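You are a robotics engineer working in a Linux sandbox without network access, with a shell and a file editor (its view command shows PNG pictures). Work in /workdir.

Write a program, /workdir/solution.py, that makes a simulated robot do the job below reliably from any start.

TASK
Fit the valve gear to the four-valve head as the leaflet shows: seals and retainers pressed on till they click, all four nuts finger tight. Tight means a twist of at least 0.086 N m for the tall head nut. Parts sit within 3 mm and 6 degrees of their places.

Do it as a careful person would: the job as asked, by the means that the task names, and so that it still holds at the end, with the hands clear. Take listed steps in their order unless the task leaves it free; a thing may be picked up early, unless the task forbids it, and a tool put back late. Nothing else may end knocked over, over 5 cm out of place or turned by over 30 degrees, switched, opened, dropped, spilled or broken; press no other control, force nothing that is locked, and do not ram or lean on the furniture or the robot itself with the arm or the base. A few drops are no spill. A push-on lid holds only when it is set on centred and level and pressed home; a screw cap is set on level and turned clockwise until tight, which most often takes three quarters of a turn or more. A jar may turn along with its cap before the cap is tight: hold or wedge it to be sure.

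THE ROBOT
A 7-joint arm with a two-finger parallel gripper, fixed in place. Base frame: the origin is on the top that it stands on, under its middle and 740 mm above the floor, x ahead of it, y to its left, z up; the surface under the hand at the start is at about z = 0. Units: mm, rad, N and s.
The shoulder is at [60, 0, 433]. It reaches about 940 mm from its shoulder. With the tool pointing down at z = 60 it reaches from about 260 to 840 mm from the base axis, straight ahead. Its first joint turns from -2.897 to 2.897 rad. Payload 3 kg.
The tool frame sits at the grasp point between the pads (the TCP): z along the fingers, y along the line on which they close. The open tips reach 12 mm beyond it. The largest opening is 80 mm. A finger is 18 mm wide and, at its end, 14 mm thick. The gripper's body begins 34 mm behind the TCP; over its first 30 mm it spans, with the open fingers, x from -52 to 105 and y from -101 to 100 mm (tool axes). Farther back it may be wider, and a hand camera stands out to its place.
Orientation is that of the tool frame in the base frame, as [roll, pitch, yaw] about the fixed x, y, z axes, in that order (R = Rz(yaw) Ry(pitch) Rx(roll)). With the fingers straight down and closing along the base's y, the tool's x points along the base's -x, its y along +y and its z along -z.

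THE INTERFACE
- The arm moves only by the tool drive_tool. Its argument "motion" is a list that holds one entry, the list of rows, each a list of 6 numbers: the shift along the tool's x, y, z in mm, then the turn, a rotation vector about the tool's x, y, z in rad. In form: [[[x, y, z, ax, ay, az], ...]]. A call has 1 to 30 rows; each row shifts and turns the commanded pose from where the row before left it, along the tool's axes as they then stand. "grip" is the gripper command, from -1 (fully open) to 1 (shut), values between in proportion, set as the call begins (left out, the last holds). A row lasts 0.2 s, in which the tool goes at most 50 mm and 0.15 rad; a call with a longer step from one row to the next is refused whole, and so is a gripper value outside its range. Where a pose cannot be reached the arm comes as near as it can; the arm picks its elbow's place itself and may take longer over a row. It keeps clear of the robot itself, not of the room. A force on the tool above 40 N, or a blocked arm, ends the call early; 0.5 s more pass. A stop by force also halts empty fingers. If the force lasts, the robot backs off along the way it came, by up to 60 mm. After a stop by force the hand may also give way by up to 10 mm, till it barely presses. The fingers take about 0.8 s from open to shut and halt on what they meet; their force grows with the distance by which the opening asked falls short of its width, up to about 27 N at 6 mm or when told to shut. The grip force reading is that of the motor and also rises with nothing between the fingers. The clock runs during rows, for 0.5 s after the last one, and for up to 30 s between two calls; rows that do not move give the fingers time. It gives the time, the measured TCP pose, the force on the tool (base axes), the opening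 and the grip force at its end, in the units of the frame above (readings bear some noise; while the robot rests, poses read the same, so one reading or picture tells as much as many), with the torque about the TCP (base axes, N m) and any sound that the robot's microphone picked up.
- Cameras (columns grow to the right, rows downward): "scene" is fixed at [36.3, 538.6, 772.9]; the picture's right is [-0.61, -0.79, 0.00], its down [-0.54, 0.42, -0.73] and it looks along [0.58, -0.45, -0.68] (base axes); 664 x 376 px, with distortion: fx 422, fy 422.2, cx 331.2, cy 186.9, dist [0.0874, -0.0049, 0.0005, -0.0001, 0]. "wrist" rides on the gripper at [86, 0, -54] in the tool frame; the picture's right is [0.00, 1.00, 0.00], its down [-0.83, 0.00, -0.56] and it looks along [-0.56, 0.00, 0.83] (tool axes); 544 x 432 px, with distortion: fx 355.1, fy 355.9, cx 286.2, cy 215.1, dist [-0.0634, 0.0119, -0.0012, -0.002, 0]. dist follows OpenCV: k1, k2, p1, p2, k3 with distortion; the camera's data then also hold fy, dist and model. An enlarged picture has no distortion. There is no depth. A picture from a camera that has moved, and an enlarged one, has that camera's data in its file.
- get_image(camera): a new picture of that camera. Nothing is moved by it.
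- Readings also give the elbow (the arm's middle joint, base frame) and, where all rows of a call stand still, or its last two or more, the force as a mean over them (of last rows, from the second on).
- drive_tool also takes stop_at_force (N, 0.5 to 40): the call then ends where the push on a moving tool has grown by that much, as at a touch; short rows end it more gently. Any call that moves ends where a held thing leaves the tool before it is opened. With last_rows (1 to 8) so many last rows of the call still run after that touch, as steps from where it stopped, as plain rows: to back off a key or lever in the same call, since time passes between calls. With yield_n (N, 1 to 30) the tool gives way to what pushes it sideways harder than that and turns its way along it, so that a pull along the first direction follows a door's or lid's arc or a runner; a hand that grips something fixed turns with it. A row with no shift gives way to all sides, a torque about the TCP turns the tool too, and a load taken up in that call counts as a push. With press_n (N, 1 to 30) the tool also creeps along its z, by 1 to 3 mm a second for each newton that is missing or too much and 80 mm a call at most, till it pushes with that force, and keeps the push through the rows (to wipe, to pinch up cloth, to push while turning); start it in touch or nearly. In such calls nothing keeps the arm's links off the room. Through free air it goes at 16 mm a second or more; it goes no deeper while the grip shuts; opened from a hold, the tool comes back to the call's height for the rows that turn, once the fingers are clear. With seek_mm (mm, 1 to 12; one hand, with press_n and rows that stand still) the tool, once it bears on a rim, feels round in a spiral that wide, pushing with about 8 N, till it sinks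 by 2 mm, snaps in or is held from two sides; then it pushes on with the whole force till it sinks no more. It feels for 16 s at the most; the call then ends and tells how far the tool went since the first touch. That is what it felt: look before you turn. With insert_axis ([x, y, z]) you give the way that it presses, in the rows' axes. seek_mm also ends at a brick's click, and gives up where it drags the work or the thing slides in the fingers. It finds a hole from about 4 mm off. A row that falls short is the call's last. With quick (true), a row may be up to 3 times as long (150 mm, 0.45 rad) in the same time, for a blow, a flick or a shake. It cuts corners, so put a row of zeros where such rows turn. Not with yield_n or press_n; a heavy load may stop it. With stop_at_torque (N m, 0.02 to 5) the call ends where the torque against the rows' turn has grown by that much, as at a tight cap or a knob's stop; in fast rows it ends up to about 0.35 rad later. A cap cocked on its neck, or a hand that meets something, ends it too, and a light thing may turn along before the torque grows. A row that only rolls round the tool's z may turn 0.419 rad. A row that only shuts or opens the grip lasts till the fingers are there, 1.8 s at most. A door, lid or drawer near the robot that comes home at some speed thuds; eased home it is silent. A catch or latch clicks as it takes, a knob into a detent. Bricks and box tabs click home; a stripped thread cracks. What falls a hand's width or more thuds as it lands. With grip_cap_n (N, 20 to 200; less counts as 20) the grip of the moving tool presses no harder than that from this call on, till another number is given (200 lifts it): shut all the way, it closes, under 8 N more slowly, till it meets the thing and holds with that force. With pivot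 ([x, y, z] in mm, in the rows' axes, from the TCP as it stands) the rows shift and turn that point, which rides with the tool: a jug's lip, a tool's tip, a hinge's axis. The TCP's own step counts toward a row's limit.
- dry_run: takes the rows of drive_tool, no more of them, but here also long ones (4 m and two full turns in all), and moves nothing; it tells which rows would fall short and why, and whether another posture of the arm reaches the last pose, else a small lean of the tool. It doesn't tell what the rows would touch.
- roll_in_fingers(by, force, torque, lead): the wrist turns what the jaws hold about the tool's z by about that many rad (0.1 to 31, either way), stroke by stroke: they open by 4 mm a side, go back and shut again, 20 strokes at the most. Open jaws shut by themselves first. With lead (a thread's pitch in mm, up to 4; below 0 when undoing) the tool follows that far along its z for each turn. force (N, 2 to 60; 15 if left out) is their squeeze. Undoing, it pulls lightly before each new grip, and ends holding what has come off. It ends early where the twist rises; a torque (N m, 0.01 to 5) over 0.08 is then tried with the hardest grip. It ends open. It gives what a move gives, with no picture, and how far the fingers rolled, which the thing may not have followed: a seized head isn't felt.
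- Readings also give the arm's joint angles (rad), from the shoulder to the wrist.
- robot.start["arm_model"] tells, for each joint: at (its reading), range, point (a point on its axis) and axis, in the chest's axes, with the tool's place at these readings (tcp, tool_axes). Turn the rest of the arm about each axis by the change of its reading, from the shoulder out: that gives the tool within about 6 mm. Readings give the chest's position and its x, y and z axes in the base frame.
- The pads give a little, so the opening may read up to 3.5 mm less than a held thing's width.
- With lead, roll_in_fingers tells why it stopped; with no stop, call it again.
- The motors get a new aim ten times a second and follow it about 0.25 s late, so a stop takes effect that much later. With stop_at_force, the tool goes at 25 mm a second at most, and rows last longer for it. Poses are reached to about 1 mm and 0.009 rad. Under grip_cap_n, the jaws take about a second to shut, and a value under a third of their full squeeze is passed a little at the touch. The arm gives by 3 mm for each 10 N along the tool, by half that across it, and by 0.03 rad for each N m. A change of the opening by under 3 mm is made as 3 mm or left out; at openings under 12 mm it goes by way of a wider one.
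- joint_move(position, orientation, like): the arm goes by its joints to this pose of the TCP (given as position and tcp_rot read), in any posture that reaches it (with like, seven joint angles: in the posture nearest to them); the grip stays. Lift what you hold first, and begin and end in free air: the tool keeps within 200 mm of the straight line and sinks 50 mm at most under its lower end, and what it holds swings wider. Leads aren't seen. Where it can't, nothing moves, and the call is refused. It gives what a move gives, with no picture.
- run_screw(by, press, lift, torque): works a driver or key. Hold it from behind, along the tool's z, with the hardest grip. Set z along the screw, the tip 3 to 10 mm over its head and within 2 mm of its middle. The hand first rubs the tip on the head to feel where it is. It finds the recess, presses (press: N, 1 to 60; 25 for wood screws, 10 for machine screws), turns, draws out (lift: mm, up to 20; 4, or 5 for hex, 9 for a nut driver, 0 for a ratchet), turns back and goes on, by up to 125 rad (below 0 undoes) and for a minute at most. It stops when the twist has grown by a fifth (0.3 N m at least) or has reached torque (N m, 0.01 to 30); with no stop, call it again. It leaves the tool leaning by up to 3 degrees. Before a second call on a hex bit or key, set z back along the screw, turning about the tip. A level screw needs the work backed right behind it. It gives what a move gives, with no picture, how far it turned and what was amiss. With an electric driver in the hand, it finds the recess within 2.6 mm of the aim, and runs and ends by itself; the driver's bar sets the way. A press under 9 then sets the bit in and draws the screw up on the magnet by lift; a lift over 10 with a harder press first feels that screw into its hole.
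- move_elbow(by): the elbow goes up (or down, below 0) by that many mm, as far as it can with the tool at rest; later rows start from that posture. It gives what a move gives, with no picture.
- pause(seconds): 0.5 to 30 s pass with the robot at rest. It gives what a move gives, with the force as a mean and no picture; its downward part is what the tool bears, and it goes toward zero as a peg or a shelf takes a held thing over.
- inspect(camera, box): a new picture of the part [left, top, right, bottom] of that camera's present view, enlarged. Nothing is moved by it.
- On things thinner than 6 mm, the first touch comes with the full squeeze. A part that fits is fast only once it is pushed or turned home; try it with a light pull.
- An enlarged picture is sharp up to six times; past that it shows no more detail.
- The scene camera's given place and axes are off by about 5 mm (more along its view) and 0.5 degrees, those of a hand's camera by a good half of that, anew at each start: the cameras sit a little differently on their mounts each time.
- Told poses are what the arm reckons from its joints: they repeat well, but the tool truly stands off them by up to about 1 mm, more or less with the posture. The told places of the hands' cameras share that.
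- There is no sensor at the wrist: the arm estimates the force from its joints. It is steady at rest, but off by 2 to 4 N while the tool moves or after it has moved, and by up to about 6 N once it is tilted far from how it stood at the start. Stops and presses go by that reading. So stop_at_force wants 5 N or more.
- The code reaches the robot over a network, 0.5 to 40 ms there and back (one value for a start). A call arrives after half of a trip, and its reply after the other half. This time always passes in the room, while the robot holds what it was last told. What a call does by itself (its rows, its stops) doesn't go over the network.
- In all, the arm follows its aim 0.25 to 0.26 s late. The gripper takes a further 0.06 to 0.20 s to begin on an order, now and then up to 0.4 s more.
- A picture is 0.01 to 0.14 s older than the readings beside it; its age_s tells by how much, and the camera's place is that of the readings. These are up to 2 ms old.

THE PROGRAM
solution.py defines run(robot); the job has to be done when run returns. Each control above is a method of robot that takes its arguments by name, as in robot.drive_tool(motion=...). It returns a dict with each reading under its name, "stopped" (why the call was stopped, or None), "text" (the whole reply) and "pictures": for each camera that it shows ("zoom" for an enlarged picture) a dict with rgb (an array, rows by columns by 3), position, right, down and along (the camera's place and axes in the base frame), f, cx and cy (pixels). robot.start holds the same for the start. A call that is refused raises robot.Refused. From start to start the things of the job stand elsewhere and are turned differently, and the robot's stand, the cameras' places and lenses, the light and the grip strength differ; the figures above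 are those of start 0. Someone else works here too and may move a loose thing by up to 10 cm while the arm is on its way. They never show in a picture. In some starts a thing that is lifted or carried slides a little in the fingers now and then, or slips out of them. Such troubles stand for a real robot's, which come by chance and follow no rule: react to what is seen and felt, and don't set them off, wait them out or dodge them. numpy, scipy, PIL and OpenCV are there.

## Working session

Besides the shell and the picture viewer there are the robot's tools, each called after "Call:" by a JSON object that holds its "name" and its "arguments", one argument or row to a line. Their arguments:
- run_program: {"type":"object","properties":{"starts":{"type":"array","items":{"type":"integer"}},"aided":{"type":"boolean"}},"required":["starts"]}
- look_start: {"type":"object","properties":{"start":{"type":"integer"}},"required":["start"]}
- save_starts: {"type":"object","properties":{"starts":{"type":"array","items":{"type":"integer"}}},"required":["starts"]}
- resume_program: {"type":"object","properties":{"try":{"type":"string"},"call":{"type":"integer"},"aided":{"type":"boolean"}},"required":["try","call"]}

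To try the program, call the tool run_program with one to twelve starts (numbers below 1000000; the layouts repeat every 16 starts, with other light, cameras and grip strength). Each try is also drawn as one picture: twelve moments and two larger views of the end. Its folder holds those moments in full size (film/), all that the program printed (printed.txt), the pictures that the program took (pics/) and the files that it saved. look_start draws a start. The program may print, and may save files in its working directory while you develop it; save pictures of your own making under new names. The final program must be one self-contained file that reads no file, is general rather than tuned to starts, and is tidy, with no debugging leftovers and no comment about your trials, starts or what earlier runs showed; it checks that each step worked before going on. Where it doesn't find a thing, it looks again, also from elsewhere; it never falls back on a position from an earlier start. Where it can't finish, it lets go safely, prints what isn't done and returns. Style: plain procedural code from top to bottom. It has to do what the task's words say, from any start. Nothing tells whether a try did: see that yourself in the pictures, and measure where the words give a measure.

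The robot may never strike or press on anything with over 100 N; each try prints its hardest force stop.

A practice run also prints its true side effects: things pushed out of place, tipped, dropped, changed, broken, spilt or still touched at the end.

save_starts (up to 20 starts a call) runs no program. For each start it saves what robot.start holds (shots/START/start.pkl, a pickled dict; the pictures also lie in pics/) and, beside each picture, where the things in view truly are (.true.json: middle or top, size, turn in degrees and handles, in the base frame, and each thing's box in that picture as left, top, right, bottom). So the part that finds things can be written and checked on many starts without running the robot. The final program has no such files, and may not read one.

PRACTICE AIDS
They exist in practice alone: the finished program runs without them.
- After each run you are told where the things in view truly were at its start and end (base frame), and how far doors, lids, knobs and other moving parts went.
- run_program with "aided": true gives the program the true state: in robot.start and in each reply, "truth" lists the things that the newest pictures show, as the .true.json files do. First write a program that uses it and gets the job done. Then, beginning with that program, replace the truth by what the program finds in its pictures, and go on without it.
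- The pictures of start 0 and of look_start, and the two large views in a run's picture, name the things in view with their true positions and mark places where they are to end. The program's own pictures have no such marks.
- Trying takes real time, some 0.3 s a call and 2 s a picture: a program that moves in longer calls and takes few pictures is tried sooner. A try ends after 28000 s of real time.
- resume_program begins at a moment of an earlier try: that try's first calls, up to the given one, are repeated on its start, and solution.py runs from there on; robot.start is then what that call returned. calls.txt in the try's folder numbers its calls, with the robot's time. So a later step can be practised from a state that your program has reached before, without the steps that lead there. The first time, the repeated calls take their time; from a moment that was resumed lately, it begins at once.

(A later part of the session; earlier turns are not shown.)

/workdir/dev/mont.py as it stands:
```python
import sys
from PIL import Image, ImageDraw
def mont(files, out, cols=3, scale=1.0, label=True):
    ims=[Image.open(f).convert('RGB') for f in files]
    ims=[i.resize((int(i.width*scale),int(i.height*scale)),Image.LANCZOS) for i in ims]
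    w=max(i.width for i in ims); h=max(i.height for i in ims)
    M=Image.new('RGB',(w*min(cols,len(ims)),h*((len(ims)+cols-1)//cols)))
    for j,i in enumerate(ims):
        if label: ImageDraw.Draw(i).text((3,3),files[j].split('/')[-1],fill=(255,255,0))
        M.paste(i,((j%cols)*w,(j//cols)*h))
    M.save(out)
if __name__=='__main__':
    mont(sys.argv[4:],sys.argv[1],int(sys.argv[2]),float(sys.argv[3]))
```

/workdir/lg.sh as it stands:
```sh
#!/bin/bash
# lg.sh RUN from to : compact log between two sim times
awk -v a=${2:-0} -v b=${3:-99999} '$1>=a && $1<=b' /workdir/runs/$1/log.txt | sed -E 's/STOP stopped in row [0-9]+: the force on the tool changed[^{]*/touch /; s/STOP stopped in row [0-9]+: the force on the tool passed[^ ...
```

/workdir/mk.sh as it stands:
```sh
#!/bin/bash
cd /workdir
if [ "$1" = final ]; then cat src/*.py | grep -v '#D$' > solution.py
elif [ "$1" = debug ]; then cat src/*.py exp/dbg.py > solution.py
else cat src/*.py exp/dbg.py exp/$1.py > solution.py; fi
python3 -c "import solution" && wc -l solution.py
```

View /tmp/m.png

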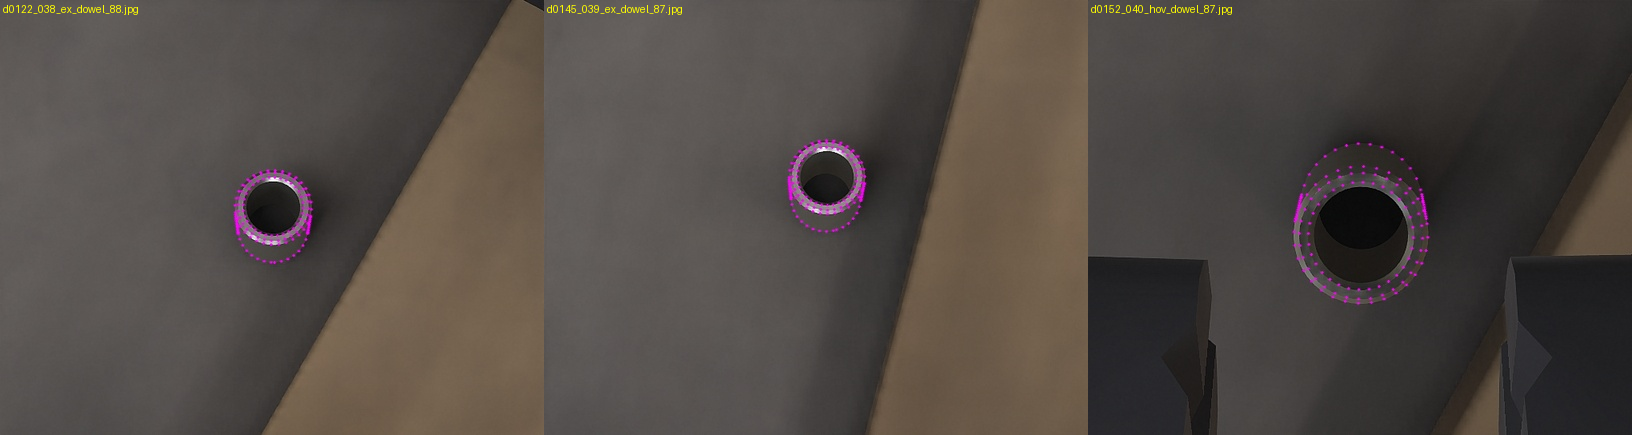

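View /workdir/runs/032_start19/film.png

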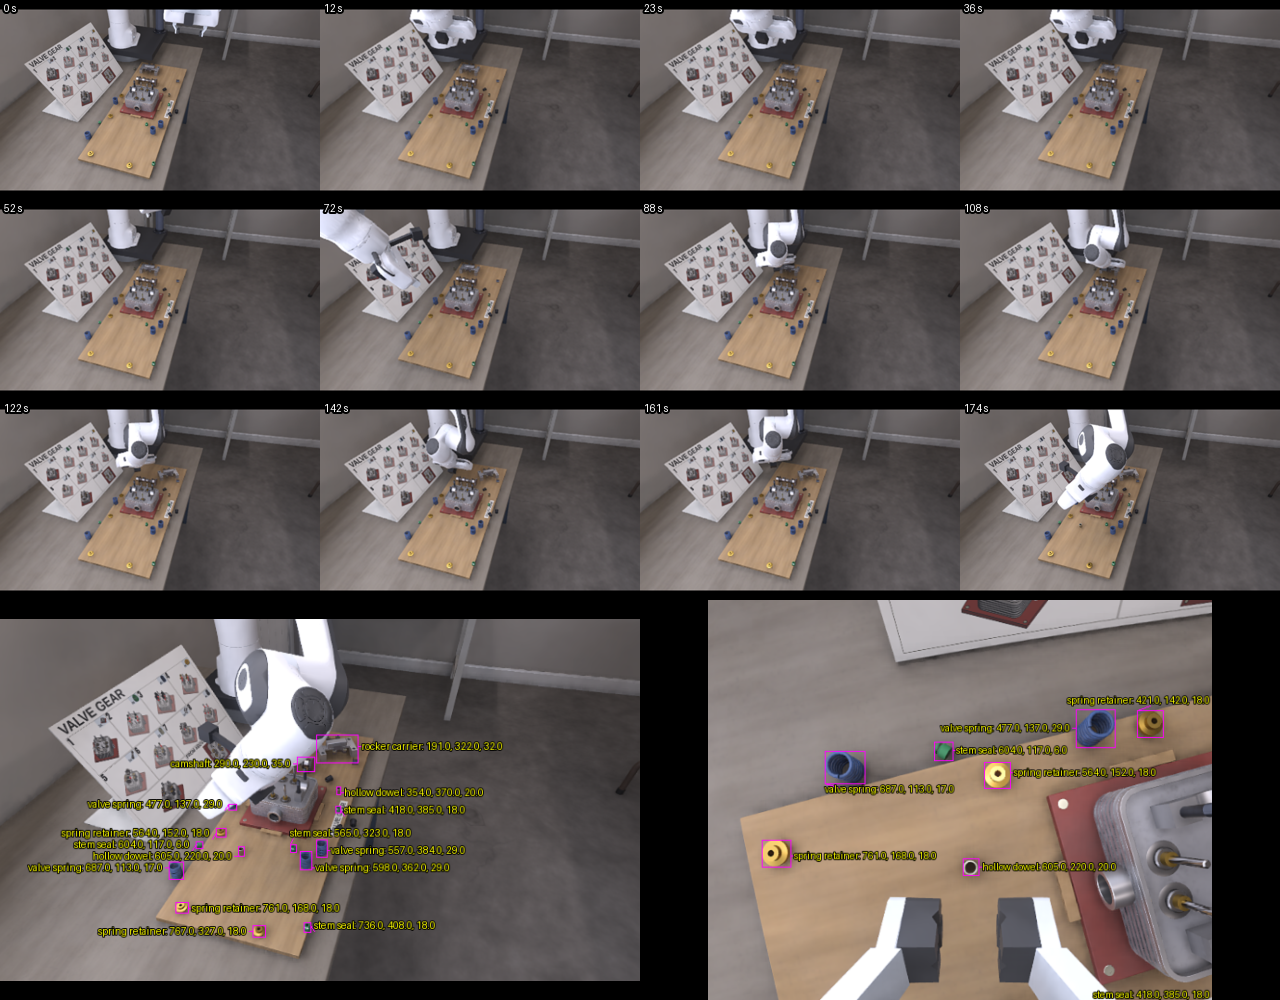

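```bash
cd /workdir && sed -i 's/r\[.stopped.\]\[:110\]/r["stopped"][:260]/' exp/dbg.py && grep -n 'stopped"\]\[:260' exp/dbg.py | cut -c1-80; ./mk.sh debug && python3 -c "import solution" && python3 -m pyflakes solution.py 2>/dev/null | head; rm -rf src_033; cp -r src src_033; df -h . | tail -1
```

```text
9:    log(tag, 'p', np.array(r['position']), 'F', np.array(r['force']), 'gap', r
1807 solution.py
/dev/vda        252G  6.3G   75G   8% /
```

Call:
{"name": "run_program", "arguments": {
  "starts": [17,35,20,22,26,27,28,30,16,18,21,23]
}}

```text
start 17: the program ran to its end; ended at 1625 s after 852 calls; force stops 1, the hardest at 40 N; side effects: vg cam on the floor; picture: runs/033_start17/film.png
truly, at the start (base frame, mm): valve spring middle [676.0, 264.0, 29.0], turned 11.0 degrees; valve spring middle [686.0, 215.0, 29.0], turned -140.0 degrees; valve spring middle [562.0, 414.0, 29.0], turned -115.0 degrees; valve spring middle [450.0, 165.0, 17.0], turned 74.0 degrees; camshaft middle [264.0, 467.0, 22.0], turned 84.0 degrees; hollow dowel middle [115.0, 431.0, 20.0], turned 116.0 degrees; rocker carrier middle [175.0, 260.0, 32.0], turned -180.0 degrees; stem seal middle [771.0, 439.0, 18.0], turned -99.0 degrees; spring retainer middle [305.0, 338.0, 18.0], turned 17.0 degrees; stem seal middle [551.0, 290.0, 18.0], turned -119.0 degrees; spring retainer middle [570.0, 164.0, 6.0], turned 73.0 degrees; stem seal middle [807.0, 179.0, 6.0], turned 53.0 degrees; spring retainer middle [588.0, 245.0, 18.0], turned 107.0 degrees; stem seal middle [633.0, 167.0, 6.0], turned -38.0 degrees; spring retainer middle [740.0, 370.0, 18.0], turned -101.0 degrees; tall head nut middle [389.0, 441.0, 19.0], turned 97.0 degrees
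truly, at the end (base frame, mm): valve spring middle [407.0, 325.0, 84.0], turned 122.0 degrees; valve spring middle [474.0, 296.0, 84.0], turned -61.0 degrees; valve spring middle [408.0, 296.0, 84.0], turned -38.0 degrees; valve spring middle [474.0, 325.0, 84.0], turned 98.0 degrees; hollow dowel middle [115.0, 431.0, 20.0], turned 116.0 degrees; hollow dowel middle [79.0, 361.0, 8.0], turned -177.0 degrees; rocker carrier middle [175.0, 260.0, 32.0], turned -180.0 degrees; spring retainer middle [473.0, 325.0, 104.0], turned 58.0 degrees; spring retainer middle [407.0, 295.0, 104.0], turned 114.0 degrees; spring retainer middle [407.0, 325.0, 104.0], turned 158.0 degrees; spring retainer middle [473.0, 295.0, 104.0], turned 40.0 degrees; tall head nut middle [389.0, 441.0, 19.0], turned 97.0 degrees; tall head nut middle [155.0, 414.0, 19.0], turned -149.0 degrees; tall head nut middle [238.0, 317.0, 19.0], turned 165.0 degrees; tall head nut middle [455.0, 424.0, 19.0], turned -51.0 degrees
Stopped because a camshaft was not found. Not fitted: 1 x camshaft, 2 x dowel, 1 x carrier, 4 x nut

start 35: the program ran to its end; ended at 1344 s after 798 calls; force stops 7, the hardest at 76 N; side effects: none; picture: runs/033_start35/film.png
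truly, at the start (base frame, mm): valve spring middle [598.0, 362.0, 29.0], turned -84.0 degrees; valve spring middle [557.0, 384.0, 29.0], turned 94.0 degrees; valve spring middle [687.0, 113.0, 17.0], turned 77.0 degrees; valve spring middle [477.0, 137.0, 29.0], turned 4.0 degrees; camshaft middle [290.0, 230.0, 35.0], turned 180.0 degrees; hollow dowel middle [354.0, 370.0, 20.0], turned 155.0 degrees; hollow dowel middle [170.0, 114.0, 8.0], turned 171.0 degrees; rocker carrier middle [175.0, 210.0, 32.0], turned 180.0 degrees; stem seal middle [604.0, 117.0, 6.0], turned 43.0 degrees; spring retainer middle [767.0, 327.0, 18.0], turned 139.0 degrees; stem seal middle [418.0, 385.0, 18.0], turned 105.0 degrees; spring retainer middle [421.0, 142.0, 18.0], turned 76.0 degrees; stem seal middle [736.0, 408.0, 18.0], turned 126.0 degrees; spring retainer middle [761.0, 168.0, 18.0], turned -10.0 degrees; stem seal middle [565.0, 323.0, 18.0], turned 166.0 degrees; spring retainer middle [564.0, 152.0, 18.0], turned 12.0 degrees
truly, at the end (base frame, mm): valve spring middle [474.0, 275.0, 84.0], turned -25.0 degrees; valve spring middle [408.0, 275.0, 84.0], turned 166.0 degrees; valve spring middle [474.0, 245.0, 84.0], turned 157.0 degrees; valve spring middle [408.0, 245.0, 84.0], turned 124.0 degrees; camshaft middle [441.0, 264.0, 90.0], turned -180.0 degrees; hollow dowel middle [418.0, 216.0, 92.0], turned -138.0 degrees; hollow dowel middle [260.0, 310.0, 20.0], turned -150.0 degrees; rocker carrier middle [216.0, 301.0, 32.0], turned -167.0 degrees; spring retainer middle [474.0, 245.0, 104.0], turned -148.0 degrees; spring retainer middle [408.0, 245.0, 104.0], turned 95.0 degrees; spring retainer middle [474.0, 275.0, 104.0], turned 114.0 degrees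; spring retainer middle [408.0, 275.0, 104.0], turned 87.0 degrees; tall head nut middle [481.0, 407.0, 19.0], turned 128.0 degrees; tall head nut middle [226.0, 385.0, 19.0], turned -170.0 degrees; tall head nut middle [316.0, 335.0, 19.0], turned 55.0 degrees; tall head nut middle [443.0, 429.0, 7.0], turned 100.0 degrees
Stopped because a dowel could not be fitted. Not fitted: 1 x dowel, 1 x carrier, 4 x nut

start 20: the program ran to its end; ended at 2264 s after 1233 calls; force stops 0; side effects: none; picture: runs/033_start20/film.png
truly, at the start (base frame, mm): valve spring middle [274.0, -571.0, 29.0], turned 0.0 degrees; valve spring middle [133.0, -749.0, 29.0], turned -51.0 degrees; valve spring middle [395.0, -412.0, 29.0], turned -37.0 degrees; valve spring middle [402.0, -642.0, 29.0], turned -114.0 degrees; camshaft middle [79.0, -293.0, 16.0], turned 2.0 degrees; hollow dowel middle [139.0, -407.0, 20.0], turned -107.0 degrees; hollow dowel middle [348.0, -108.0, 20.0], turned -152.0 degrees; rocker carrier middle [210.0, -175.0, 32.0], turned 90.0 degrees; stem seal middle [222.0, -734.0, 18.0], turned 89.0 degrees; spring retainer middle [433.0, -572.0, 6.0], turned -81.0 degrees; stem seal middle [110.0, -586.0, 6.0], turned -81.0 degrees; spring retainer middle [388.0, -522.0, 18.0], turned -165.0 degrees; stem seal middle [402.0, -748.0, 18.0], turned -136.0 degrees; spring retainer middle [168.0, -668.0, 18.0], turned -19.0 degrees; stem seal middle [365.0, -656.0, 18.0], turned -86.0 degrees; spring retainer middle [150.0, -559.0, 18.0], turned -75.0 degrees
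truly, at the end (base frame, mm): valve spring middle [275.0, -473.0, 84.0], turned 39.0 degrees; valve spring middle [245.0, -407.0, 84.0], turned -8.0 degrees; valve spring middle [245.0, -473.0, 84.0], turned -123.0 degrees; camshaft middle [264.0, -440.0, 90.0], turned 90.0 degrees; rocker carrier middle [260.0, -440.0, 110.0], turned -90.0 degrees; spring retainer middle [245.0, -473.0, 104.0], turned 129.0 degrees; spring retainer middle [274.0, -407.0, 104.0], turned -158.0 degrees; spring retainer middle [275.0, -473.0, 104.0], turned -5.0 degrees; spring retainer middle [244.0, -407.0, 104.0], turned -1.0 degrees; tall head nut middle [304.0, -417.0, 121.0], turned -173.0 degrees; tall head nut middle [216.0, -463.0, 121.0], turned -174.0 degrees; tall head nut middle [216.0, -417.0, 121.0], turned 102.0 degrees; tall head nut middle [304.0, -463.0, 121.0], turned 102.0 degrees; four-valve head middle [260.0, -440.0, 67.0], turned 90.0 degrees; valve gear parts board middle [270.0, -440.0, 13.0], turned 90.0 degrees; valve gear leaflet middle [-30.0, -477.0, 133.0], turned 90.0 degrees
The valve gear is fitted and all four nuts are tight.

start 22: the program ran to its end; ended at 2459 s after 1349 calls; force stops 2, the hardest at 40 N; side effects: none; picture: runs/033_start22/film.png
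truly, at the start (base frame, mm): valve spring middle [560.0, 4.0, 29.0], turned 57.0 degrees; valve spring middle [523.0, -279.0, 29.0], turned 17.0 degrees; valve spring middle [660.0, -448.0, 29.0], turned -64.0 degrees; valve spring middle [725.0, -240.0, 29.0], turned -58.0 degrees; camshaft middle [269.0, 167.0, 22.0], turned 40.0 degrees; hollow dowel middle [468.0, 47.0, 20.0], turned 82.0 degrees; hollow dowel middle [368.0, 235.0, 8.0], turned -93.0 degrees; rocker carrier middle [245.0, -39.0, 27.0], turned -37.0 degrees; stem seal middle [639.0, -295.0, 18.0], turned 31.0 degrees; spring retainer middle [545.0, 51.0, 8.0], turned -50.0 degrees; stem seal middle [510.0, -319.0, 18.0], turned -3.0 degrees; spring retainer middle [558.0, -364.0, 18.0], turned 113.0 degrees; stem seal middle [618.0, -10.0, 6.0], turned 6.0 degrees; spring retainer middle [641.0, -198.0, 18.0], turned 174.0 degrees; stem seal middle [476.0, -258.0, 18.0], turned -180.0 degrees; spring retainer middle [607.0, -396.0, 18.0], turned 79.0 degrees
truly, at the end (base frame, mm): valve spring middle [463.0, -115.0, 84.0], turned -90.0 degrees; valve spring middle [530.0, -141.0, 84.0], turned 111.0 degrees; valve spring middle [509.0, -162.0, 84.0], turned 93.0 degrees; camshaft middle [499.0, -124.0, 90.0], turned 135.0 degrees; rocker carrier middle [496.0, -128.0, 110.0], turned -45.0 degrees; spring retainer middle [484.0, -94.0, 104.0], turned -48.0 degrees; spring retainer middle [509.0, -161.0, 104.0], turned -67.0 degrees; spring retainer middle [462.0, -115.0, 104.0], turned 68.0 degrees; spring retainer middle [530.0, -140.0, 104.0], turned -112.0 degrees; tall head nut middle [481.0, -175.0, 121.0], turned -11.0 degrees; tall head nut middle [511.0, -80.0, 121.0], turned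 50.0 degrees; tall head nut middle [544.0, -113.0, 121.0], turned 146.0 degrees; tall head nut middle [449.0, -142.0, 121.0], turned 145.0 degrees; four-valve head middle [496.0, -128.0, 67.0], turned 135.0 degrees; valve gear parts board middle [503.0, -120.0, 13.0], turned 135.0 degrees; valve gear leaflet middle [349.0, -417.0, 133.0], turned 142.0 degrees
The valve gear is fitted and all four nuts are tight.

start 26: the program ran to its end; ended at 2509 s after 1349 calls; force stops 0; side effects: none; picture: runs/033_start26/film.png
truly, at the start (base frame, mm): valve spring middle [467.0, -88.0, 29.0], turned -67.0 degrees; valve spring middle [254.0, 40.0, 29.0], turned 4.0 degrees; valve spring middle [196.0, -13.0, 11.0], turned 135.0 degrees; valve spring middle [448.0, 55.0, 29.0], turned 176.0 degrees; camshaft middle [764.0, 194.0, 24.0], turned 147.0 degrees; hollow dowel middle [634.0, 244.0, 20.0], turned -164.0 degrees; hollow dowel middle [636.0, 448.0, 20.0], turned 70.0 degrees; rocker carrier middle [696.0, 400.0, 32.0], turned 45.0 degrees; stem seal middle [617.0, 67.0, 18.0], turned 135.0 degrees; spring retainer middle [268.0, 111.0, 6.0], turned 136.0 degrees; stem seal middle [327.0, 94.0, 18.0], turned -113.0 degrees; spring retainer middle [374.0, -176.0, 6.0], turned -145.0 degrees; stem seal middle [286.0, -34.0, 18.0], turned 153.0 degrees; spring retainer middle [583.0, -18.0, 6.0], turned 96.0 degrees; stem seal middle [388.0, -133.0, 18.0], turned -153.0 degrees; tall head nut middle [791.0, 410.0, 19.0], turned -44.0 degrees
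truly, at the end (base frame, mm): valve spring middle [579.0, 189.0, 84.0], turned 85.0 degrees; valve spring middle [511.0, 164.0, 84.0], turned -119.0 degrees; valve spring middle [532.0, 143.0, 84.0], turned 77.0 degrees; valve spring middle [558.0, 211.0, 84.0], turned -52.0 degrees; camshaft middle [548.0, 174.0, 90.0], turned 45.0 degrees; rocker carrier middle [545.0, 177.0, 110.0], turned 45.0 degrees; spring retainer middle [511.0, 164.0, 104.0], turned -94.0 degrees; spring retainer middle [533.0, 143.0, 104.0], turned 114.0 degrees; spring retainer middle [558.0, 211.0, 104.0], turned -75.0 degrees; spring retainer middle [579.0, 190.0, 104.0], turned -124.0 degrees; tall head nut middle [593.0, 162.0, 121.0], turned 140.0 degrees; tall head nut middle [498.0, 192.0, 121.0], turned 80.0 degrees; tall head nut middle [560.0, 130.0, 121.0], turned 177.0 degrees; tall head nut middle [530.0, 224.0, 121.0], turned 176.0 degrees; four-valve head middle [545.0, 177.0, 67.0], turned 45.0 degrees; valve gear parts board middle [552.0, 170.0, 13.0], turned 45.0 degrees
The valve gear is fitted and all four nuts are tight.

start 27: the program ran to its end; ended at 2426 s after 1354 calls; force stops 0; side effects: none; picture: runs/033_start27/film.png
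truly, at the start (base frame, mm): valve spring middle [552.0, -438.0, 29.0], turned -157.0 degrees; valve spring middle [381.0, -311.0, 29.0], turned 21.0 degrees; valve spring middle [532.0, -526.0, 11.0], turned -42.0 degrees; valve spring middle [594.0, -418.0, 29.0], turned -75.0 degrees; camshaft middle [272.0, -191.0, 34.0], turned -43.0 degrees; hollow dowel middle [442.0, -83.0, 20.0], turned -16.0 degrees; hollow dowel middle [526.0, -102.0, 20.0], turned -66.0 degrees; rocker carrier middle [312.0, -19.0, 32.0], turned -133.0 degrees; stem seal middle [402.0, -106.0, 18.0], turned 6.0 degrees; spring retainer middle [725.0, -436.0, 18.0], turned 46.0 degrees; stem seal middle [517.0, -51.0, 6.0], turned 119.0 degrees; stem seal middle [663.0, -239.0, 18.0], turned -119.0 degrees; spring retainer middle [817.0, -353.0, 6.0], turned -21.0 degrees; stem seal middle [711.0, -249.0, 6.0], turned 173.0 degrees; spring retainer middle [707.0, -341.0, 18.0], turned -175.0 degrees; tall head nut middle [340.0, -264.0, 19.0], turned 76.0 degrees
truly, at the end (base frame, mm): valve spring middle [448.0, -200.0, 84.0], turned -16.0 degrees; valve spring middle [427.0, -221.0, 84.0], turned 28.0 degrees; valve spring middle [495.0, -247.0, 84.0], turned 57.0 degrees; valve spring middle [473.0, -268.0, 84.0], turned 120.0 degrees; camshaft middle [464.0, -230.0, 90.0], turned 135.0 degrees; rocker carrier middle [461.0, -234.0, 110.0], turned -45.0 degrees; spring retainer middle [448.0, -200.0, 104.0], turned -158.0 degrees; spring retainer middle [473.0, -268.0, 104.0], turned 111.0 degrees; spring retainer middle [494.0, -247.0, 104.0], turned -52.0 degrees; spring retainer middle [426.0, -221.0, 104.0], turned -22.0 degrees; tall head nut middle [413.0, -249.0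, 121.0], turned -92.0 degrees; tall head nut middle [475.0, -186.0, 121.0], turned -68.0 degrees; tall head nut middle [508.0, -219.0, 121.0], turned -32.0 degrees; tall head nut middle [445.0, -281.0, 121.0], turned 172.0 degrees; four-valve head middle [460.0, -234.0, 67.0], turned 135.0 degrees; valve gear parts board middle [467.0, -226.0, 13.0], turned 135.0 degrees
The valve gear is fitted and all four nuts are tight.

start 28: the program ran to its end; ended at 2912 s after 1626 calls; force stops 4, the hardest at 85 N; side effects: none; picture: runs/033_start28/film.png
truly, at the start (base frame, mm): valve spring middle [640.0, -392.0, 29.0], turned -12.0 degrees; valve spring middle [662.0, -343.0, 29.0], turned 168.0 degrees; valve spring middle [626.0, -70.0, 11.0], turned -45.0 degrees; valve spring middle [669.0, -469.0, 17.0], turned -89.0 degrees; camshaft middle [239.0, 142.0, 22.0], turned 17.0 degrees; hollow dowel middle [511.0, -62.0, 20.0], turned 133.0 degrees; hollow dowel middle [354.0, 129.0, 20.0], turned -122.0 degrees; rocker carrier middle [237.0, -11.0, 32.0], turned 135.0 degrees; stem seal middle [482.0, 6.0, 18.0], turned -158.0 degrees; spring retainer middle [610.0, -297.0, 18.0], turned 2.0 degrees; stem seal middle [511.0, -384.0, 18.0], turned 158.0 degrees; spring retainer middle [755.0, -295.0, 18.0], turned -59.0 degrees; stem seal middle [599.0, -217.0, 18.0], turned 14.0 degrees; spring retainer middle [783.0, -356.0, 6.0], turned 130.0 degrees; stem seal middle [558.0, -404.0, 18.0], turned 76.0 degrees; spring retainer middle [739.0, -400.0, 6.0], turned -21.0 degrees
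truly, at the end (base frame, mm): valve spring middle [449.0, -130.0, 84.0], turned -110.0 degrees; valve spring middle [495.0, -177.0, 84.0], turned 52.0 degrees; valve spring middle [428.0, -151.0, 84.0], turned -132.0 degrees; valve spring middle [474.0, -198.0, 84.0], turned 78.0 degrees; camshaft middle [465.0, -160.0, 90.0], turned 135.0 degrees; rocker carrier middle [461.0, -164.0, 110.0], turned 135.0 degrees; spring retainer middle [428.0, -151.0, 104.0], turned -112.0 degrees; spring retainer middle [495.0, -176.0, 104.0], turned 96.0 degrees; spring retainer middle [474.0, -197.0, 104.0], turned 10.0 degrees; spring retainer middle [449.0, -129.0, 104.0], turned -112.0 degrees; tall head nut middle [476.0, -116.0, 121.0], turned 171.0 degrees; tall head nut middle [414.0, -178.0, 121.0], turned 87.0 degrees; tall head nut middle [509.0, -149.0, 121.0], turned 88.0 degrees; tall head nut middle [447.0, -211.0, 121.0], turned -69.0 degrees; four-valve head middle [461.0, -163.0, 67.0], turned 135.0 degrees; valve gear parts board middle [468.0, -156.0, 13.0], turned 135.0 degrees
The valve gear is fitted and all four nuts are tight.

start 30: the program ran to its end; ended at 2224 s after 1176 calls; force stops 1, the hardest at 40 N; side effects: none; picture: runs/033_start30/film.png
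truly, at the start (base frame, mm): valve spring middle [586.0, 117.0, 29.0], turned -180.0 degrees; valve spring middle [612.0, 202.0, 29.0], turned 86.0 degrees; valve spring middle [550.0, 358.0, 29.0], turned -142.0 degrees; valve spring middle [771.0, 284.0, 29.0], turned 155.0 degrees; camshaft middle [290.0, 180.0, 35.0], turned 180.0 degrees; hollow dowel middle [485.0, 353.0, 20.0], turned -154.0 degrees; hollow dowel middle [285.0, 355.0, 20.0], turned 63.0 degrees; rocker carrier middle [209.0, 109.0, 27.0], turned -174.0 degrees; stem seal middle [759.0, 81.0, 18.0], turned -157.0 degrees; spring retainer middle [703.0, 282.0, 18.0], turned -43.0 degrees; stem seal middle [371.0, 65.0, 6.0], turned 48.0 degrees; spring retainer middle [753.0, 354.0, 18.0], turned 144.0 degrees; stem seal middle [798.0, 129.0, 6.0], turned -90.0 degrees; spring retainer middle [767.0, 191.0, 18.0], turned 11.0 degrees; stem seal middle [714.0, 110.0, 18.0], turned 67.0 degrees; spring retainer middle [722.0, 67.0, 6.0], turned -81.0 degrees
truly, at the end (base frame, mm): valve spring middle [474.0, 194.0, 84.0], turned 90.0 degrees; valve spring middle [407.0, 225.0, 84.0], turned -7.0 degrees; valve spring middle [407.0, 194.0, 84.0], turned 108.0 degrees; valve spring middle [474.0, 224.0, 84.0], turned -77.0 degrees; camshaft middle [440.0, 214.0, 90.0], turned 180.0 degrees; rocker carrier middle [441.0, 210.0, 110.0], turned 180.0 degrees; spring retainer middle [407.0, 194.0, 104.0], turned -128.0 degrees; spring retainer middle [473.0, 194.0, 104.0], turned -88.0 degrees; spring retainer middle [473.0, 224.0, 104.0], turned -68.0 degrees; spring retainer middle [407.0, 224.0, 104.0], turned -82.0 degrees; tall head nut middle [463.0, 253.0, 121.0], turned 131.0 degrees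; tall head nut middle [417.0, 165.0, 121.0], turned -169.0 degrees; tall head nut middle [417.0, 253.0, 121.0], turned -145.0 degrees; tall head nut middle [463.0, 165.0, 121.0], turned -145.0 degrees; four-valve head middle [440.0, 209.0, 67.0], turned 180.0 degrees; valve gear parts board middle [440.0, 220.0, 13.0], turned -180.0 degrees
The valve gear is fitted and all four nuts are tight.

start 16: the program ran to its end; ended at 2262 s after 1231 calls; force stops 0; side effects: none; picture: runs/033_start16/film.png
truly, at the start (base frame, mm): valve spring middle [702.0, 180.0, 17.0], turned -33.0 degrees; valve spring middle [625.0, -116.0, 29.0], turned -119.0 degrees; valve spring middle [875.0, -5.0, 29.0], turned 36.0 degrees; valve spring middle [555.0, 153.0, 29.0], turned -93.0 degrees; camshaft middle [404.0, 48.0, 32.0], turned 172.0 degrees; hollow dowel middle [240.0, 52.0, 20.0], turned -64.0 degrees; hollow dowel middle [471.0, 123.0, 20.0], turned 87.0 degrees; rocker carrier middle [275.0, -40.0, 32.0], turned 180.0 degrees; stem seal middle [436.0, 132.0, 18.0], turned -91.0 degrees; spring retainer middle [783.0, -74.0, 18.0], turned 55.0 degrees; stem seal middle [567.0, -108.0, 18.0], turned 160.0 degrees; spring retainer middle [737.0, -110.0, 18.0], turned 154.0 degrees; stem seal middle [877.0, -96.0, 18.0], turned -39.0 degrees; spring retainer middle [507.0, -115.0, 18.0], turned 158.0 degrees; stem seal middle [832.0, -115.0, 18.0], turned -5.0 degrees; spring retainer middle [796.0, 48.0, 18.0], turned -61.0 degrees
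truly, at the end (base frame, mm): valve spring middle [574.0, -5.0, 84.0], turned 40.0 degrees; valve spring middle [574.0, 25.0, 84.0], turned 110.0 degrees; valve spring middle [508.0, -5.0, 84.0], turned -110.0 degrees; camshaft middle [540.0, 15.0, 90.0], turned -180.0 degrees; rocker carrier middle [541.0, 10.0, 110.0], turned -180.0 degrees; spring retainer middle [573.0, 25.0, 104.0], turned 157.0 degrees; spring retainer middle [573.0, -5.0, 104.0], turned -112.0 degrees; spring retainer middle [507.0, -5.0, 104.0], turned -27.0 degrees; spring retainer middle [507.0, 25.0, 104.0], turned -159.0 degrees; tall head nut middle [517.0, 54.0, 121.0], turned -144.0 degrees; tall head nut middle [517.0, -34.0, 121.0], turned -108.0 degrees; tall head nut middle [563.0, 54.0, 121.0], turned 72.0 degrees; tall head nut middle [563.0, -34.0, 121.0], turned -84.0 degrees; four-valve head middle [540.0, 10.0, 67.0], turned -180.0 degrees; valve gear parts board middle [540.0, 20.0, 13.0], turned 180.0 degrees; valve gear leaflet middle [573.0, -288.0, 133.0], turned 173.0 degrees
The valve gear is fitted and all four nuts are tight.

start 18: the program ran to its end; ended at 2592 s after 1435 calls; force stops 0; side effects: none; picture: runs/033_start18/film.png
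truly, at the start (base frame, mm): valve spring middle [730.0, 159.0, 29.0], turned 120.0 degrees; valve spring middle [874.0, 117.0, 29.0], turned -115.0 degrees; valve spring middle [811.0, 372.0, 17.0], turned -117.0 degrees; valve spring middle [678.0, 240.0, 29.0], turned -96.0 degrees; camshaft middle [357.0, 140.0, 28.0], turned -1.0 degrees; hollow dowel middle [259.0, 218.0, 20.0], turned -63.0 degrees; hollow dowel middle [417.0, 342.0, 20.0], turned -123.0 degrees; rocker carrier middle [186.0, 333.0, 27.0], turned 26.0 degrees; stem seal middle [711.0, 378.0, 6.0], turned 45.0 degrees; spring retainer middle [726.0, 116.0, 18.0], turned -87.0 degrees; stem seal middle [668.0, 369.0, 6.0], turned -173.0 degrees; spring retainer middle [776.0, 61.0, 6.0], turned 121.0 degrees; stem seal middle [484.0, 374.0, 6.0], turned 53.0 degrees; spring retainer middle [724.0, 72.0, 10.0], turned 54.0 degrees; stem seal middle [608.0, 345.0, 18.0], turned 34.0 degrees; spring retainer middle [825.0, 169.0, 18.0], turned 27.0 degrees
truly, at the end (base frame, mm): valve spring middle [507.0, 195.0, 84.0], turned 150.0 degrees; valve spring middle [573.0, 224.0, 84.0], turned 15.0 degrees; valve spring middle [573.0, 195.0, 84.0], turned -141.0 degrees; camshaft middle [540.0, 214.0, 90.0], turned 180.0 degrees; rocker carrier middle [540.0, 210.0, 110.0], turned 0.0 degrees; spring retainer middle [507.0, 195.0, 104.0], turned -53.0 degrees; spring retainer middle [507.0, 225.0, 104.0], turned -61.0 degrees; spring retainer middle [573.0, 225.0, 104.0], turned -147.0 degrees; spring retainer middle [573.0, 195.0, 104.0], turned 65.0 degrees; tall head nut middle [563.0, 254.0, 121.0], turned -169.0 degrees; tall head nut middle [563.0, 166.0, 121.0], turned -85.0 degrees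; tall head nut middle [517.0, 166.0, 121.0], turned -169.0 degrees; tall head nut middle [517.0, 254.0, 121.0], turned -85.0 degrees; four-valve head middle [540.0, 210.0, 67.0], turned 180.0 degrees; valve gear parts board middle [540.0, 220.0, 13.0], turned -180.0 degrees; valve gear leaflet middle [640.0, -97.0, 133.0], turned -178.0 degrees
The valve gear is fitted and all four nuts are tight.

start 21: the program ran to its end; ended at 3036 s after 1712 calls; force stops 0; side effects: none; picture: runs/033_start21/film.png
truly, at the start (base frame, mm): valve spring middle [665.0, 387.0, 12.0], turned -1.0 degrees; valve spring middle [755.0, 277.0, 29.0], turned -96.0 degrees; valve spring middle [767.0, 47.0, 12.0], turned -180.0 degrees; valve spring middle [650.0, 186.0, 29.0], turned 97.0 degrees; camshaft middle [121.0, 342.0, 22.0], turned 89.0 degrees; hollow dowel middle [363.0, 70.0, 8.0], turned -30.0 degrees; rocker carrier middle [254.0, 154.0, 32.0], turned 6.0 degrees; stem seal middle [672.0, 70.0, 6.0], turned 55.0 degrees; spring retainer middle [804.0, 316.0, 18.0], turned 116.0 degrees; stem seal middle [809.0, 225.0, 18.0], turned 131.0 degrees; spring retainer middle [820.0, 62.0, 6.0], turned 177.0 degrees; stem seal middle [694.0, 131.0, 18.0], turned -105.0 degrees; spring retainer middle [515.0, 317.0, 18.0], turned -164.0 degrees; stem seal middle [854.0, 235.0, 6.0], turned 52.0 degrees; spring retainer middle [771.0, 134.0, 18.0], turned -67.0 degrees; tall head nut middle [588.0, 338.0, 19.0], turned 30.0 degrees
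truly, at the end (base frame, mm): valve spring middle [459.0, 195.0, 84.0], turned -14.0 degrees; valve spring middle [525.0, 225.0, 84.0], turned -141.0 degrees; valve spring middle [525.0, 194.0, 84.0], turned 136.0 degrees; camshaft middle [492.0, 214.0, 90.0], turned 180.0 degrees; rocker carrier middle [492.0, 210.0, 110.0], turned 0.0 degrees; spring retainer middle [459.0, 225.0, 104.0], turned 171.0 degrees; spring retainer middle [525.0, 195.0, 104.0], turned -5.0 degrees; spring retainer middle [459.0, 195.0, 104.0], turned 160.0 degrees; spring retainer middle [525.0, 225.0, 104.0], turned -69.0 degrees; tall head nut middle [469.0, 254.0, 121.0], turned 157.0 degrees; tall head nut middle [469.0, 166.0, 121.0], turned -47.0 degrees; tall head nut middle [515.0, 254.0, 121.0], turned 133.0 degrees; tall head nut middle [515.0, 166.0, 121.0], turned -22.0 degrees; four-valve head middle [492.0, 210.0, 67.0], turned 180.0 degrees; valve gear parts board middle [491.0, 220.0, 13.0], turned 180.0 degrees; valve gear leaflet middle [592.0, -100.0, 133.0], turned 175.0 degrees
The valve gear is fitted and all four nuts are tight.

start 23: the program ran to its end; ended at 2616 s after 1424 calls; force stops 1, the hardest at 40 N; side effects: none; picture: runs/033_start23/film.png
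truly, at the start (base frame, mm): valve spring middle [374.0, -333.0, 17.0], turned -71.0 degrees; valve spring middle [222.0, -717.0, 29.0], turned -83.0 degrees; valve spring middle [54.0, -518.0, 11.0], turned 91.0 degrees; valve spring middle [179.0, -713.0, 29.0], turned -54.0 degrees; camshaft middle [367.0, -121.0, 22.0], turned -24.0 degrees; hollow dowel middle [64.0, -370.0, 6.0], turned -90.0 degrees; hollow dowel middle [379.0, -206.0, 8.0], turned 99.0 degrees; rocker carrier middle [160.0, -175.0, 32.0], turned 90.0 degrees; stem seal middle [203.0, -780.0, 18.0], turned -13.0 degrees; spring retainer middle [325.0, -567.0, 18.0], turned 126.0 degrees; stem seal middle [232.0, -675.0, 18.0], turned 140.0 degrees; spring retainer middle [379.0, -764.0, 6.0], turned -154.0 degrees; stem seal middle [349.0, -371.0, 18.0], turned -89.0 degrees; spring retainer middle [190.0, -595.0, 18.0], turned 116.0 degrees; stem seal middle [233.0, -771.0, 18.0], turned 10.0 degrees; spring retainer middle [377.0, -589.0, 6.0], turned 132.0 degrees
truly, at the end (base frame, mm): valve spring middle [196.0, -408.0, 84.0], turned -155.0 degrees; valve spring middle [195.0, -474.0, 84.0], turned 85.0 degrees; valve spring middle [225.0, -474.0, 84.0], turned 72.0 degrees; camshaft middle [215.0, -441.0, 90.0], turned 90.0 degrees; rocker carrier middle [210.0, -441.0, 110.0], turned 90.0 degrees; spring retainer middle [225.0, -408.0, 104.0], turned 114.0 degrees; spring retainer middle [225.0, -474.0, 104.0], turned -118.0 degrees; spring retainer middle [195.0, -408.0, 104.0], turned 69.0 degrees; spring retainer middle [195.0, -474.0, 104.0], turned 128.0 degrees; tall head nut middle [166.0, -417.0, 121.0], turned 41.0 degrees; tall head nut middle [254.0, -464.0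, 121.0], turned 46.0 degrees; tall head nut middle [166.0, -463.0, 121.0], turned -175.0 degrees; tall head nut middle [254.0, -418.0, 121.0], turned 65.0 degrees; four-valve head middle [210.0, -441.0, 67.0], turned 90.0 degrees; valve gear parts board middle [220.0, -440.0, 13.0], turned 90.0 degrees; valve gear leaflet middle [-113.0, -409.0, 133.0], turned 83.0 degrees
The valve gear is fitted and all four nuts are tight.
```

```bash
cd /workdir; grep -n "=====" runs/033_start17/log.txt | tail -2; ./lg.sh 033_start17 700 1700 200 | awk '/===== camshaft/{f=1} f' | head -70
```

```text
285: 801.8 ===== retainer [-33. -15. 104.]
333: 946.6 ===== camshaft [ 0.  0. 89.]
 946.6 ===== camshaft [ 0. 0. 89.]
 950.0 examine camshaft 199 0.73 [267.43 469.91 22.05] [-0.34 -0.27 -0.37] 99
 950.0 plan 4.82 width 26.8 tool z [ 0.35 -0.69 -0.64] G [ 0. -45.6 23.7] set -32
 958.1 hover 0.74 [-0.26 -0.01 0.16] 99
 973.1 miss [ 0.18 -0.09 -0.15 -0.08 -0.1 0.21]
 974.0 gap 26.3 of 26.8
 975.3 place [ 209.5 -80.44 28.29 -16.51 -12.62 -104.24]
 995.7 swing False [ 0.61 0.31 0.63 2.49 -0.95 0.73 -0.56] [ 1.36 0.25 -0.1 2.52 -0.71 0.58 -0.72]
 998.3 examine camshaft 162 0.67 [227.99 383.9 29.33] [-1.99 -7.26 -1.17] 38
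 998.3 plan 1.26 width 26.8 tool z [ 0.08 0.23 -0.97] G [ 0. 45.6 23.7] direct
1003.7 hover 0.78 [-0.24 0.09 0.14] 37
1008.9 miss [-0.05 0.26 0.47 -0.16 -0.13 -0.09]
1010.0 gap 0.0 of 26.8
1010.0 ! p [269.6 366.8 52.8] F [-2. -1.9 0.1] gap 35.1 {'heard': 'thud, thud'}
1011.1 TAKE FAILED
1016.1 examine camshaft -220 0.06 [279.18 392.91 28.92] [51.42 8.92 -0.55] 81
1022.5 examine camshaft -196 0.11 [226.44 356.08 37.23] [ -1.31 -27.9 7.76] 129
1022.5 SEEK camshaft [227.75 383.99 29.47] 1 1
1027.2 big camshaft -3 0.23 [152.77 244.75 34.31 -10.44 111.01 -12.61]
1027.2 big camshaft -24 0.24 [173.92 263.48 33.29 -8.49 -76.3 8.39]
1035.3 big camshaft -12 0.23 [ 156. 246.32 27.6 -84.85 2.07 -158. ]
1035.3 big camshaft -24 0.24 [120.36 258.58 32.69 1.91 -15.36 -90.37]
1035.3 big camshaft -46 0.29 [414.91 440.57 38.1 -11.92 8.89 -81.37]
1048.9 big camshaft -45 0.25 [187.9 258.01 25.46 -88.42 -0.72 155.93]
1048.9 big camshaft -72 0.24 [158.07 261.19 23.64 -6.42 148.98 -5.93]
1056.9 big camshaft -28 0.23 [156.26 262.83 35.43 0.44 -74.98 0.11]
1056.9 big camshaft -79 0.23 [ 444.06 439.07 16.26 116.85 -135.85 -0.95]
1069.4 big camshaft -77 0.19 [ 438.46 419.58 37.9 7.1 -109.23 -8.1 ]
1079.2 big camshaft -56 0.22 [173.56 267.33 39.05 -7.42 -75.65 0.11]
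1079.2 big camshaft -65 0.35 [428.12 396.91 40.87 -5.11 -39.71 1.43]
1091.7 big camshaft -50 0.36 [443.9 396.87 40.06 -4.04 -9.13 1.05]
1091.7 big camshaft -63 0.17 [428.27 428.45 27.06 -1.63 -88.03 8.89]
1110.4 big camshaft -36 0.25 [157.58 262.92 39.27 -13.58 0.51 0.64]
1110.4 big camshaft -70 0.24 [ 156.43 264.35 34.23 -1.46 -131.94 3.15]
1131.9 big camshaft -32 0.24 [198.13 257.17 37.44 3.77 118.54 10.56]
1131.9 big camshaft -48 0.29 [138.38 262.86 32.29 27.78 65.33 -92.37]
1149.5 big camshaft -11 0.26 [156.33 259.84 41.55 -2.6 177.24 17.81]
1149.5 big camshaft -53 0.1 [ 159.73 148.91 17.12 46.65 -3.87 -173.76]
1149.5 big camshaft -76 0.16 [162.87 196.27 37.22 -13.62 -7.49 -87.29]
1175.1 big camshaft -30 0.25 [190.2 263.04 29.8 0.77 90.79 1.19]
1175.1 big camshaft -54 0.24 [ 190.43 261.62 33.62 111.78 -18.73 -128.63]
1194.8 big camshaft -24 0.2 [116.81 260.98 38.28 44.03 32.05 -79.93]
1194.8 big camshaft -49 0.25 [148.08 245.89 41.98 -6.72 1.63 -1.1 ]
1194.8 big camshaft -50 0.15 [226.27 270.48 38.24 55.77 35.88 -65.43]
1220.7 big camshaft -69 0.25 [482.04 140.84 24.04 -16.97 67.85 5.73]
1227.8 big camshaft -16 0.25 [ 193.53 241.73 35.67 -125.12 -13.22 113.38]
1227.8 big camshaft -40 0.22 [133.11 246.72 36.29 -25.16 -68.44 -12.33]
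1238.3 big camshaft -65 0.21 [483.18 143.12 18.85 1.61 69.55 10.84]
1249.7 big camshaft -53 0.09 [ 54.08 271.24 24.78 7.35 -90.28 -14.1 ]
1249.7 big camshaft -68 0.2 [ 95.34 255.73 36.16 -7.45 -99.24 6.81]
1273.8 big camshaft -44 0.38 [436.19 398.59 23.96 -3.6 101.15 -4.07]
1273.8 big camshaft -58 0.19 [ 423.53 430.76 22.9 5.02 -112.32 -3.03]
1286.6 big camshaft -36 0.26 [170.16 259. 35.87 -11.02 91.53 -21.78]
1286.6 big camshaft -63 0.24 [420.85 441.76 23.59 -61.82 81.69 69.43]
1286.6 big camshaft -71 0.25 [144.13 263.57 37.03 18.83 44.09 -93.05]
1309.2 big camshaft -74 0.15 [ 29.88 288.02 16.77 42.15 -52.33 83.35]
1321.7 SEEK camshaft None 1 1
1327.8 big camshaft -59 0.23 [192.74 262.95 27.96 -2.25 32.85 -3.77]
1327.8 big camshaft -73 0.16 [448.1 437.68 27.99 -2.26 29.28 8.99]
1338.5 big camshaft -30 0.28 [ 155.92 261.76 46.76 130.25 -10.88 -109.66]
1347.2 big camshaft -64 0.3 [458.71 386.99 42.1 -9.11 10.53 2.01]
1357.6 big camshaft -52 0.35 [427.59 395.89 42.46 -4.26 99.39 -5.64]
1357.6 big camshaft -59 0.22 [ 416.93 426.91 24.73 1.95 -118.3 -2.04]
1357.6 big camshaft -70 0.21 [193.44 261.85 32.01 -87.82 6.55 149.89]
1374.9 big camshaft -41 0.33 [444.01 396.13 41.61 -2.62 136.88 -3.83]
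1374.9 big camshaft -58 0.22 [426.43 426.66 24.75 3.34 -88.97 -1.66]
1393.0 big camshaft -41 0.24 [ 178.08 263.38 34.07 -8.82 -109.76 14.23]
1393.0 big camshaft -50 0.26 [156.41 261.8 38.55 -3.06 156.84 -19.13]
1393.0 big camshaft -70 0.12 [ 154.13 352.17 33.83 -6.41 -100.35 17.43]
1415.3 big camshaft -50 0.12 [136.09 246.8 28.61 -13.2 -58.63 -24.9 ]
```

View /workdir/runs/033_start17/film.png

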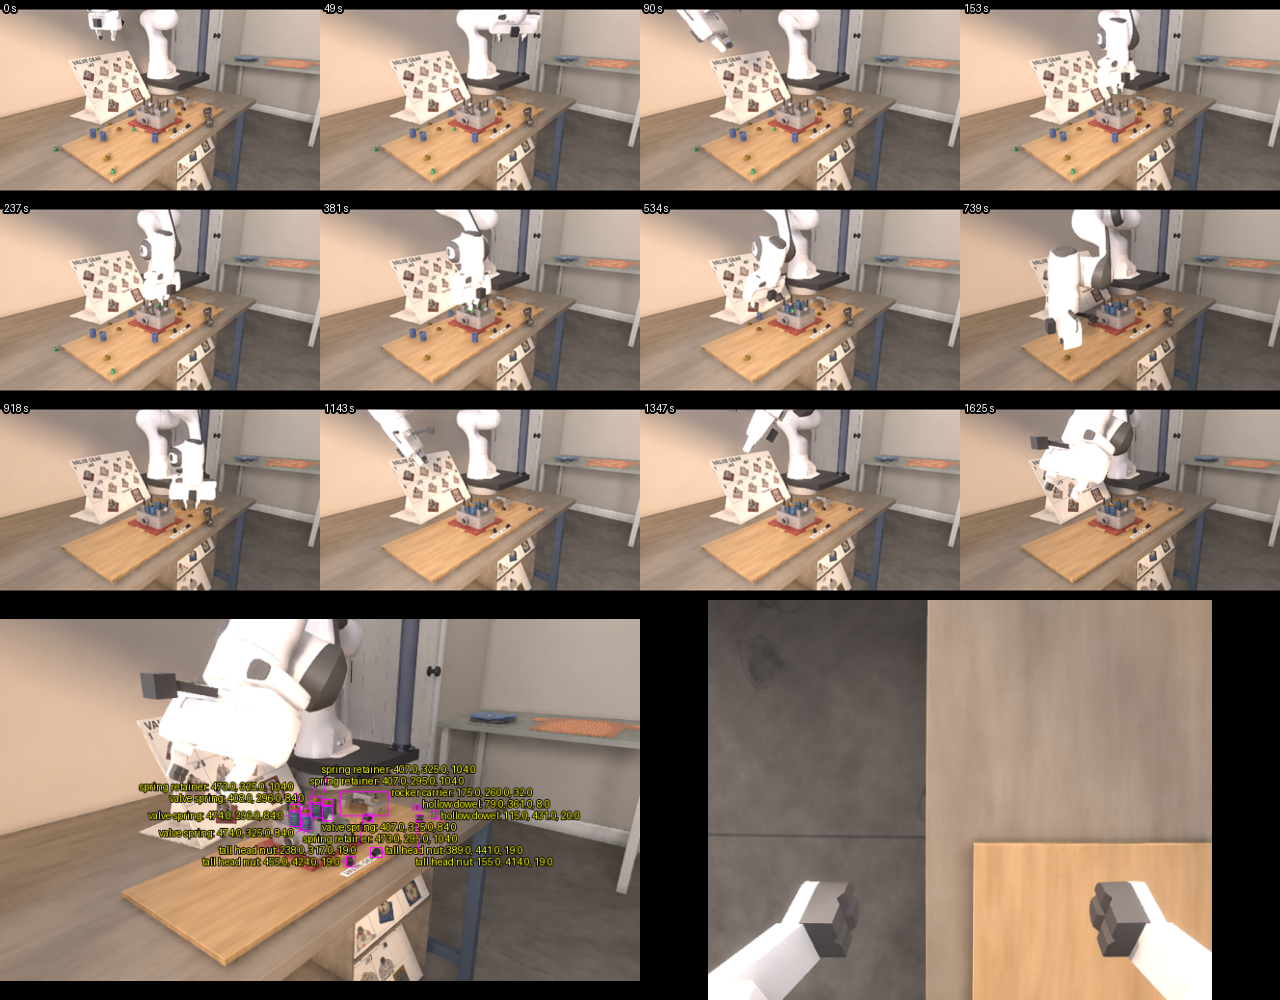

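```bash
cd /workdir && ls runs/033_start17/ | grep -E "^d(09[5-9]|10[0-2])" | grep jpg; python3 dev/mont.py /tmp/m.png 3 1.0 $(ls runs/033_start17/d{09[5-9],10[01]}*.jpg); grep -E " (99[0-9]|10[01][0-9])\." runs/033_start17/calls.txt; grep -E "^ ?(9[5-9][0-9]|10[01][0-9])\." runs/033_start17/log.txt | cut -c1-250
```

```text
d0950_146_ex_camshaft_72.jpg
d0958_147_hov_camshaft_74.jpg
d0998_148_ex_camshaft_67.jpg
d1003_149_hov_camshaft_78.jpg
d1016_150_ex_camshaft_6.jpg
d1022_151_ex_camshaft_11.jpg
d1027_152_wide.jpg
d1027_153_big_camshaft_22.jpg
d1027_154_big_camshaft_24.jpg
638 995.7 s drive_tool
639 997.5 s joint_move
640 998.3 s drive_tool
641 998.3 s inspect
642 1003.7 s drive_tool
643 1003.7 s inspect
644 1007.0 s drive_tool
645 1008.9 s drive_tool
646 1010.0 s drive_tool
647 1011.1 s drive_tool
648 1012.2 s drive_tool
649 1016.1 s drive_tool
650 1016.1 s inspect
 950.0   examine camshaft 199 0.73 [267.43 469.91  22.05] [-0.34 -0.27 -0.37] 99
 950.0   plan 4.82 width 26.8 tool z [ 0.35 -0.69 -0.64] G [  0.  -45.6  23.7] set -32
 958.1   hover 0.74 [-0.26 -0.01  0.16] 99
 973.1   miss [ 0.18 -0.09 -0.15 -0.08 -0.1   0.21]
 974.0   gap 26.3 of 26.8
 975.3   place [ 209.5   -80.44   28.29  -16.51  -12.62 -104.24]
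 995.7     swing False [ 0.61  0.31  0.63  2.49 -0.95  0.73 -0.56] [ 1.36  0.25 -0.1   2.52 -0.71  0.58 -0.72]
 998.3   examine camshaft 162 0.67 [227.99 383.9   29.33] [-1.99 -7.26 -1.17] 38
 998.3   plan 1.26 width 26.8 tool z [ 0.08  0.23 -0.97] G [ 0.  45.6 23.7] direct
1003.7   hover 0.78 [-0.24  0.09  0.14] 37
1008.9   miss [-0.05  0.26  0.47 -0.16 -0.13 -0.09]
1010.0   gap 0.0 of 26.8
1010.0     ! p [269.6 366.8  52.8] F [-2.  -1.9  0.1] gap 35.1  {'heard': 'thud, thud'}
1011.1   TAKE FAILED
1016.1   examine camshaft -220 0.06 [279.18 392.91  28.92] [51.42  8.92 -0.55] 81
```

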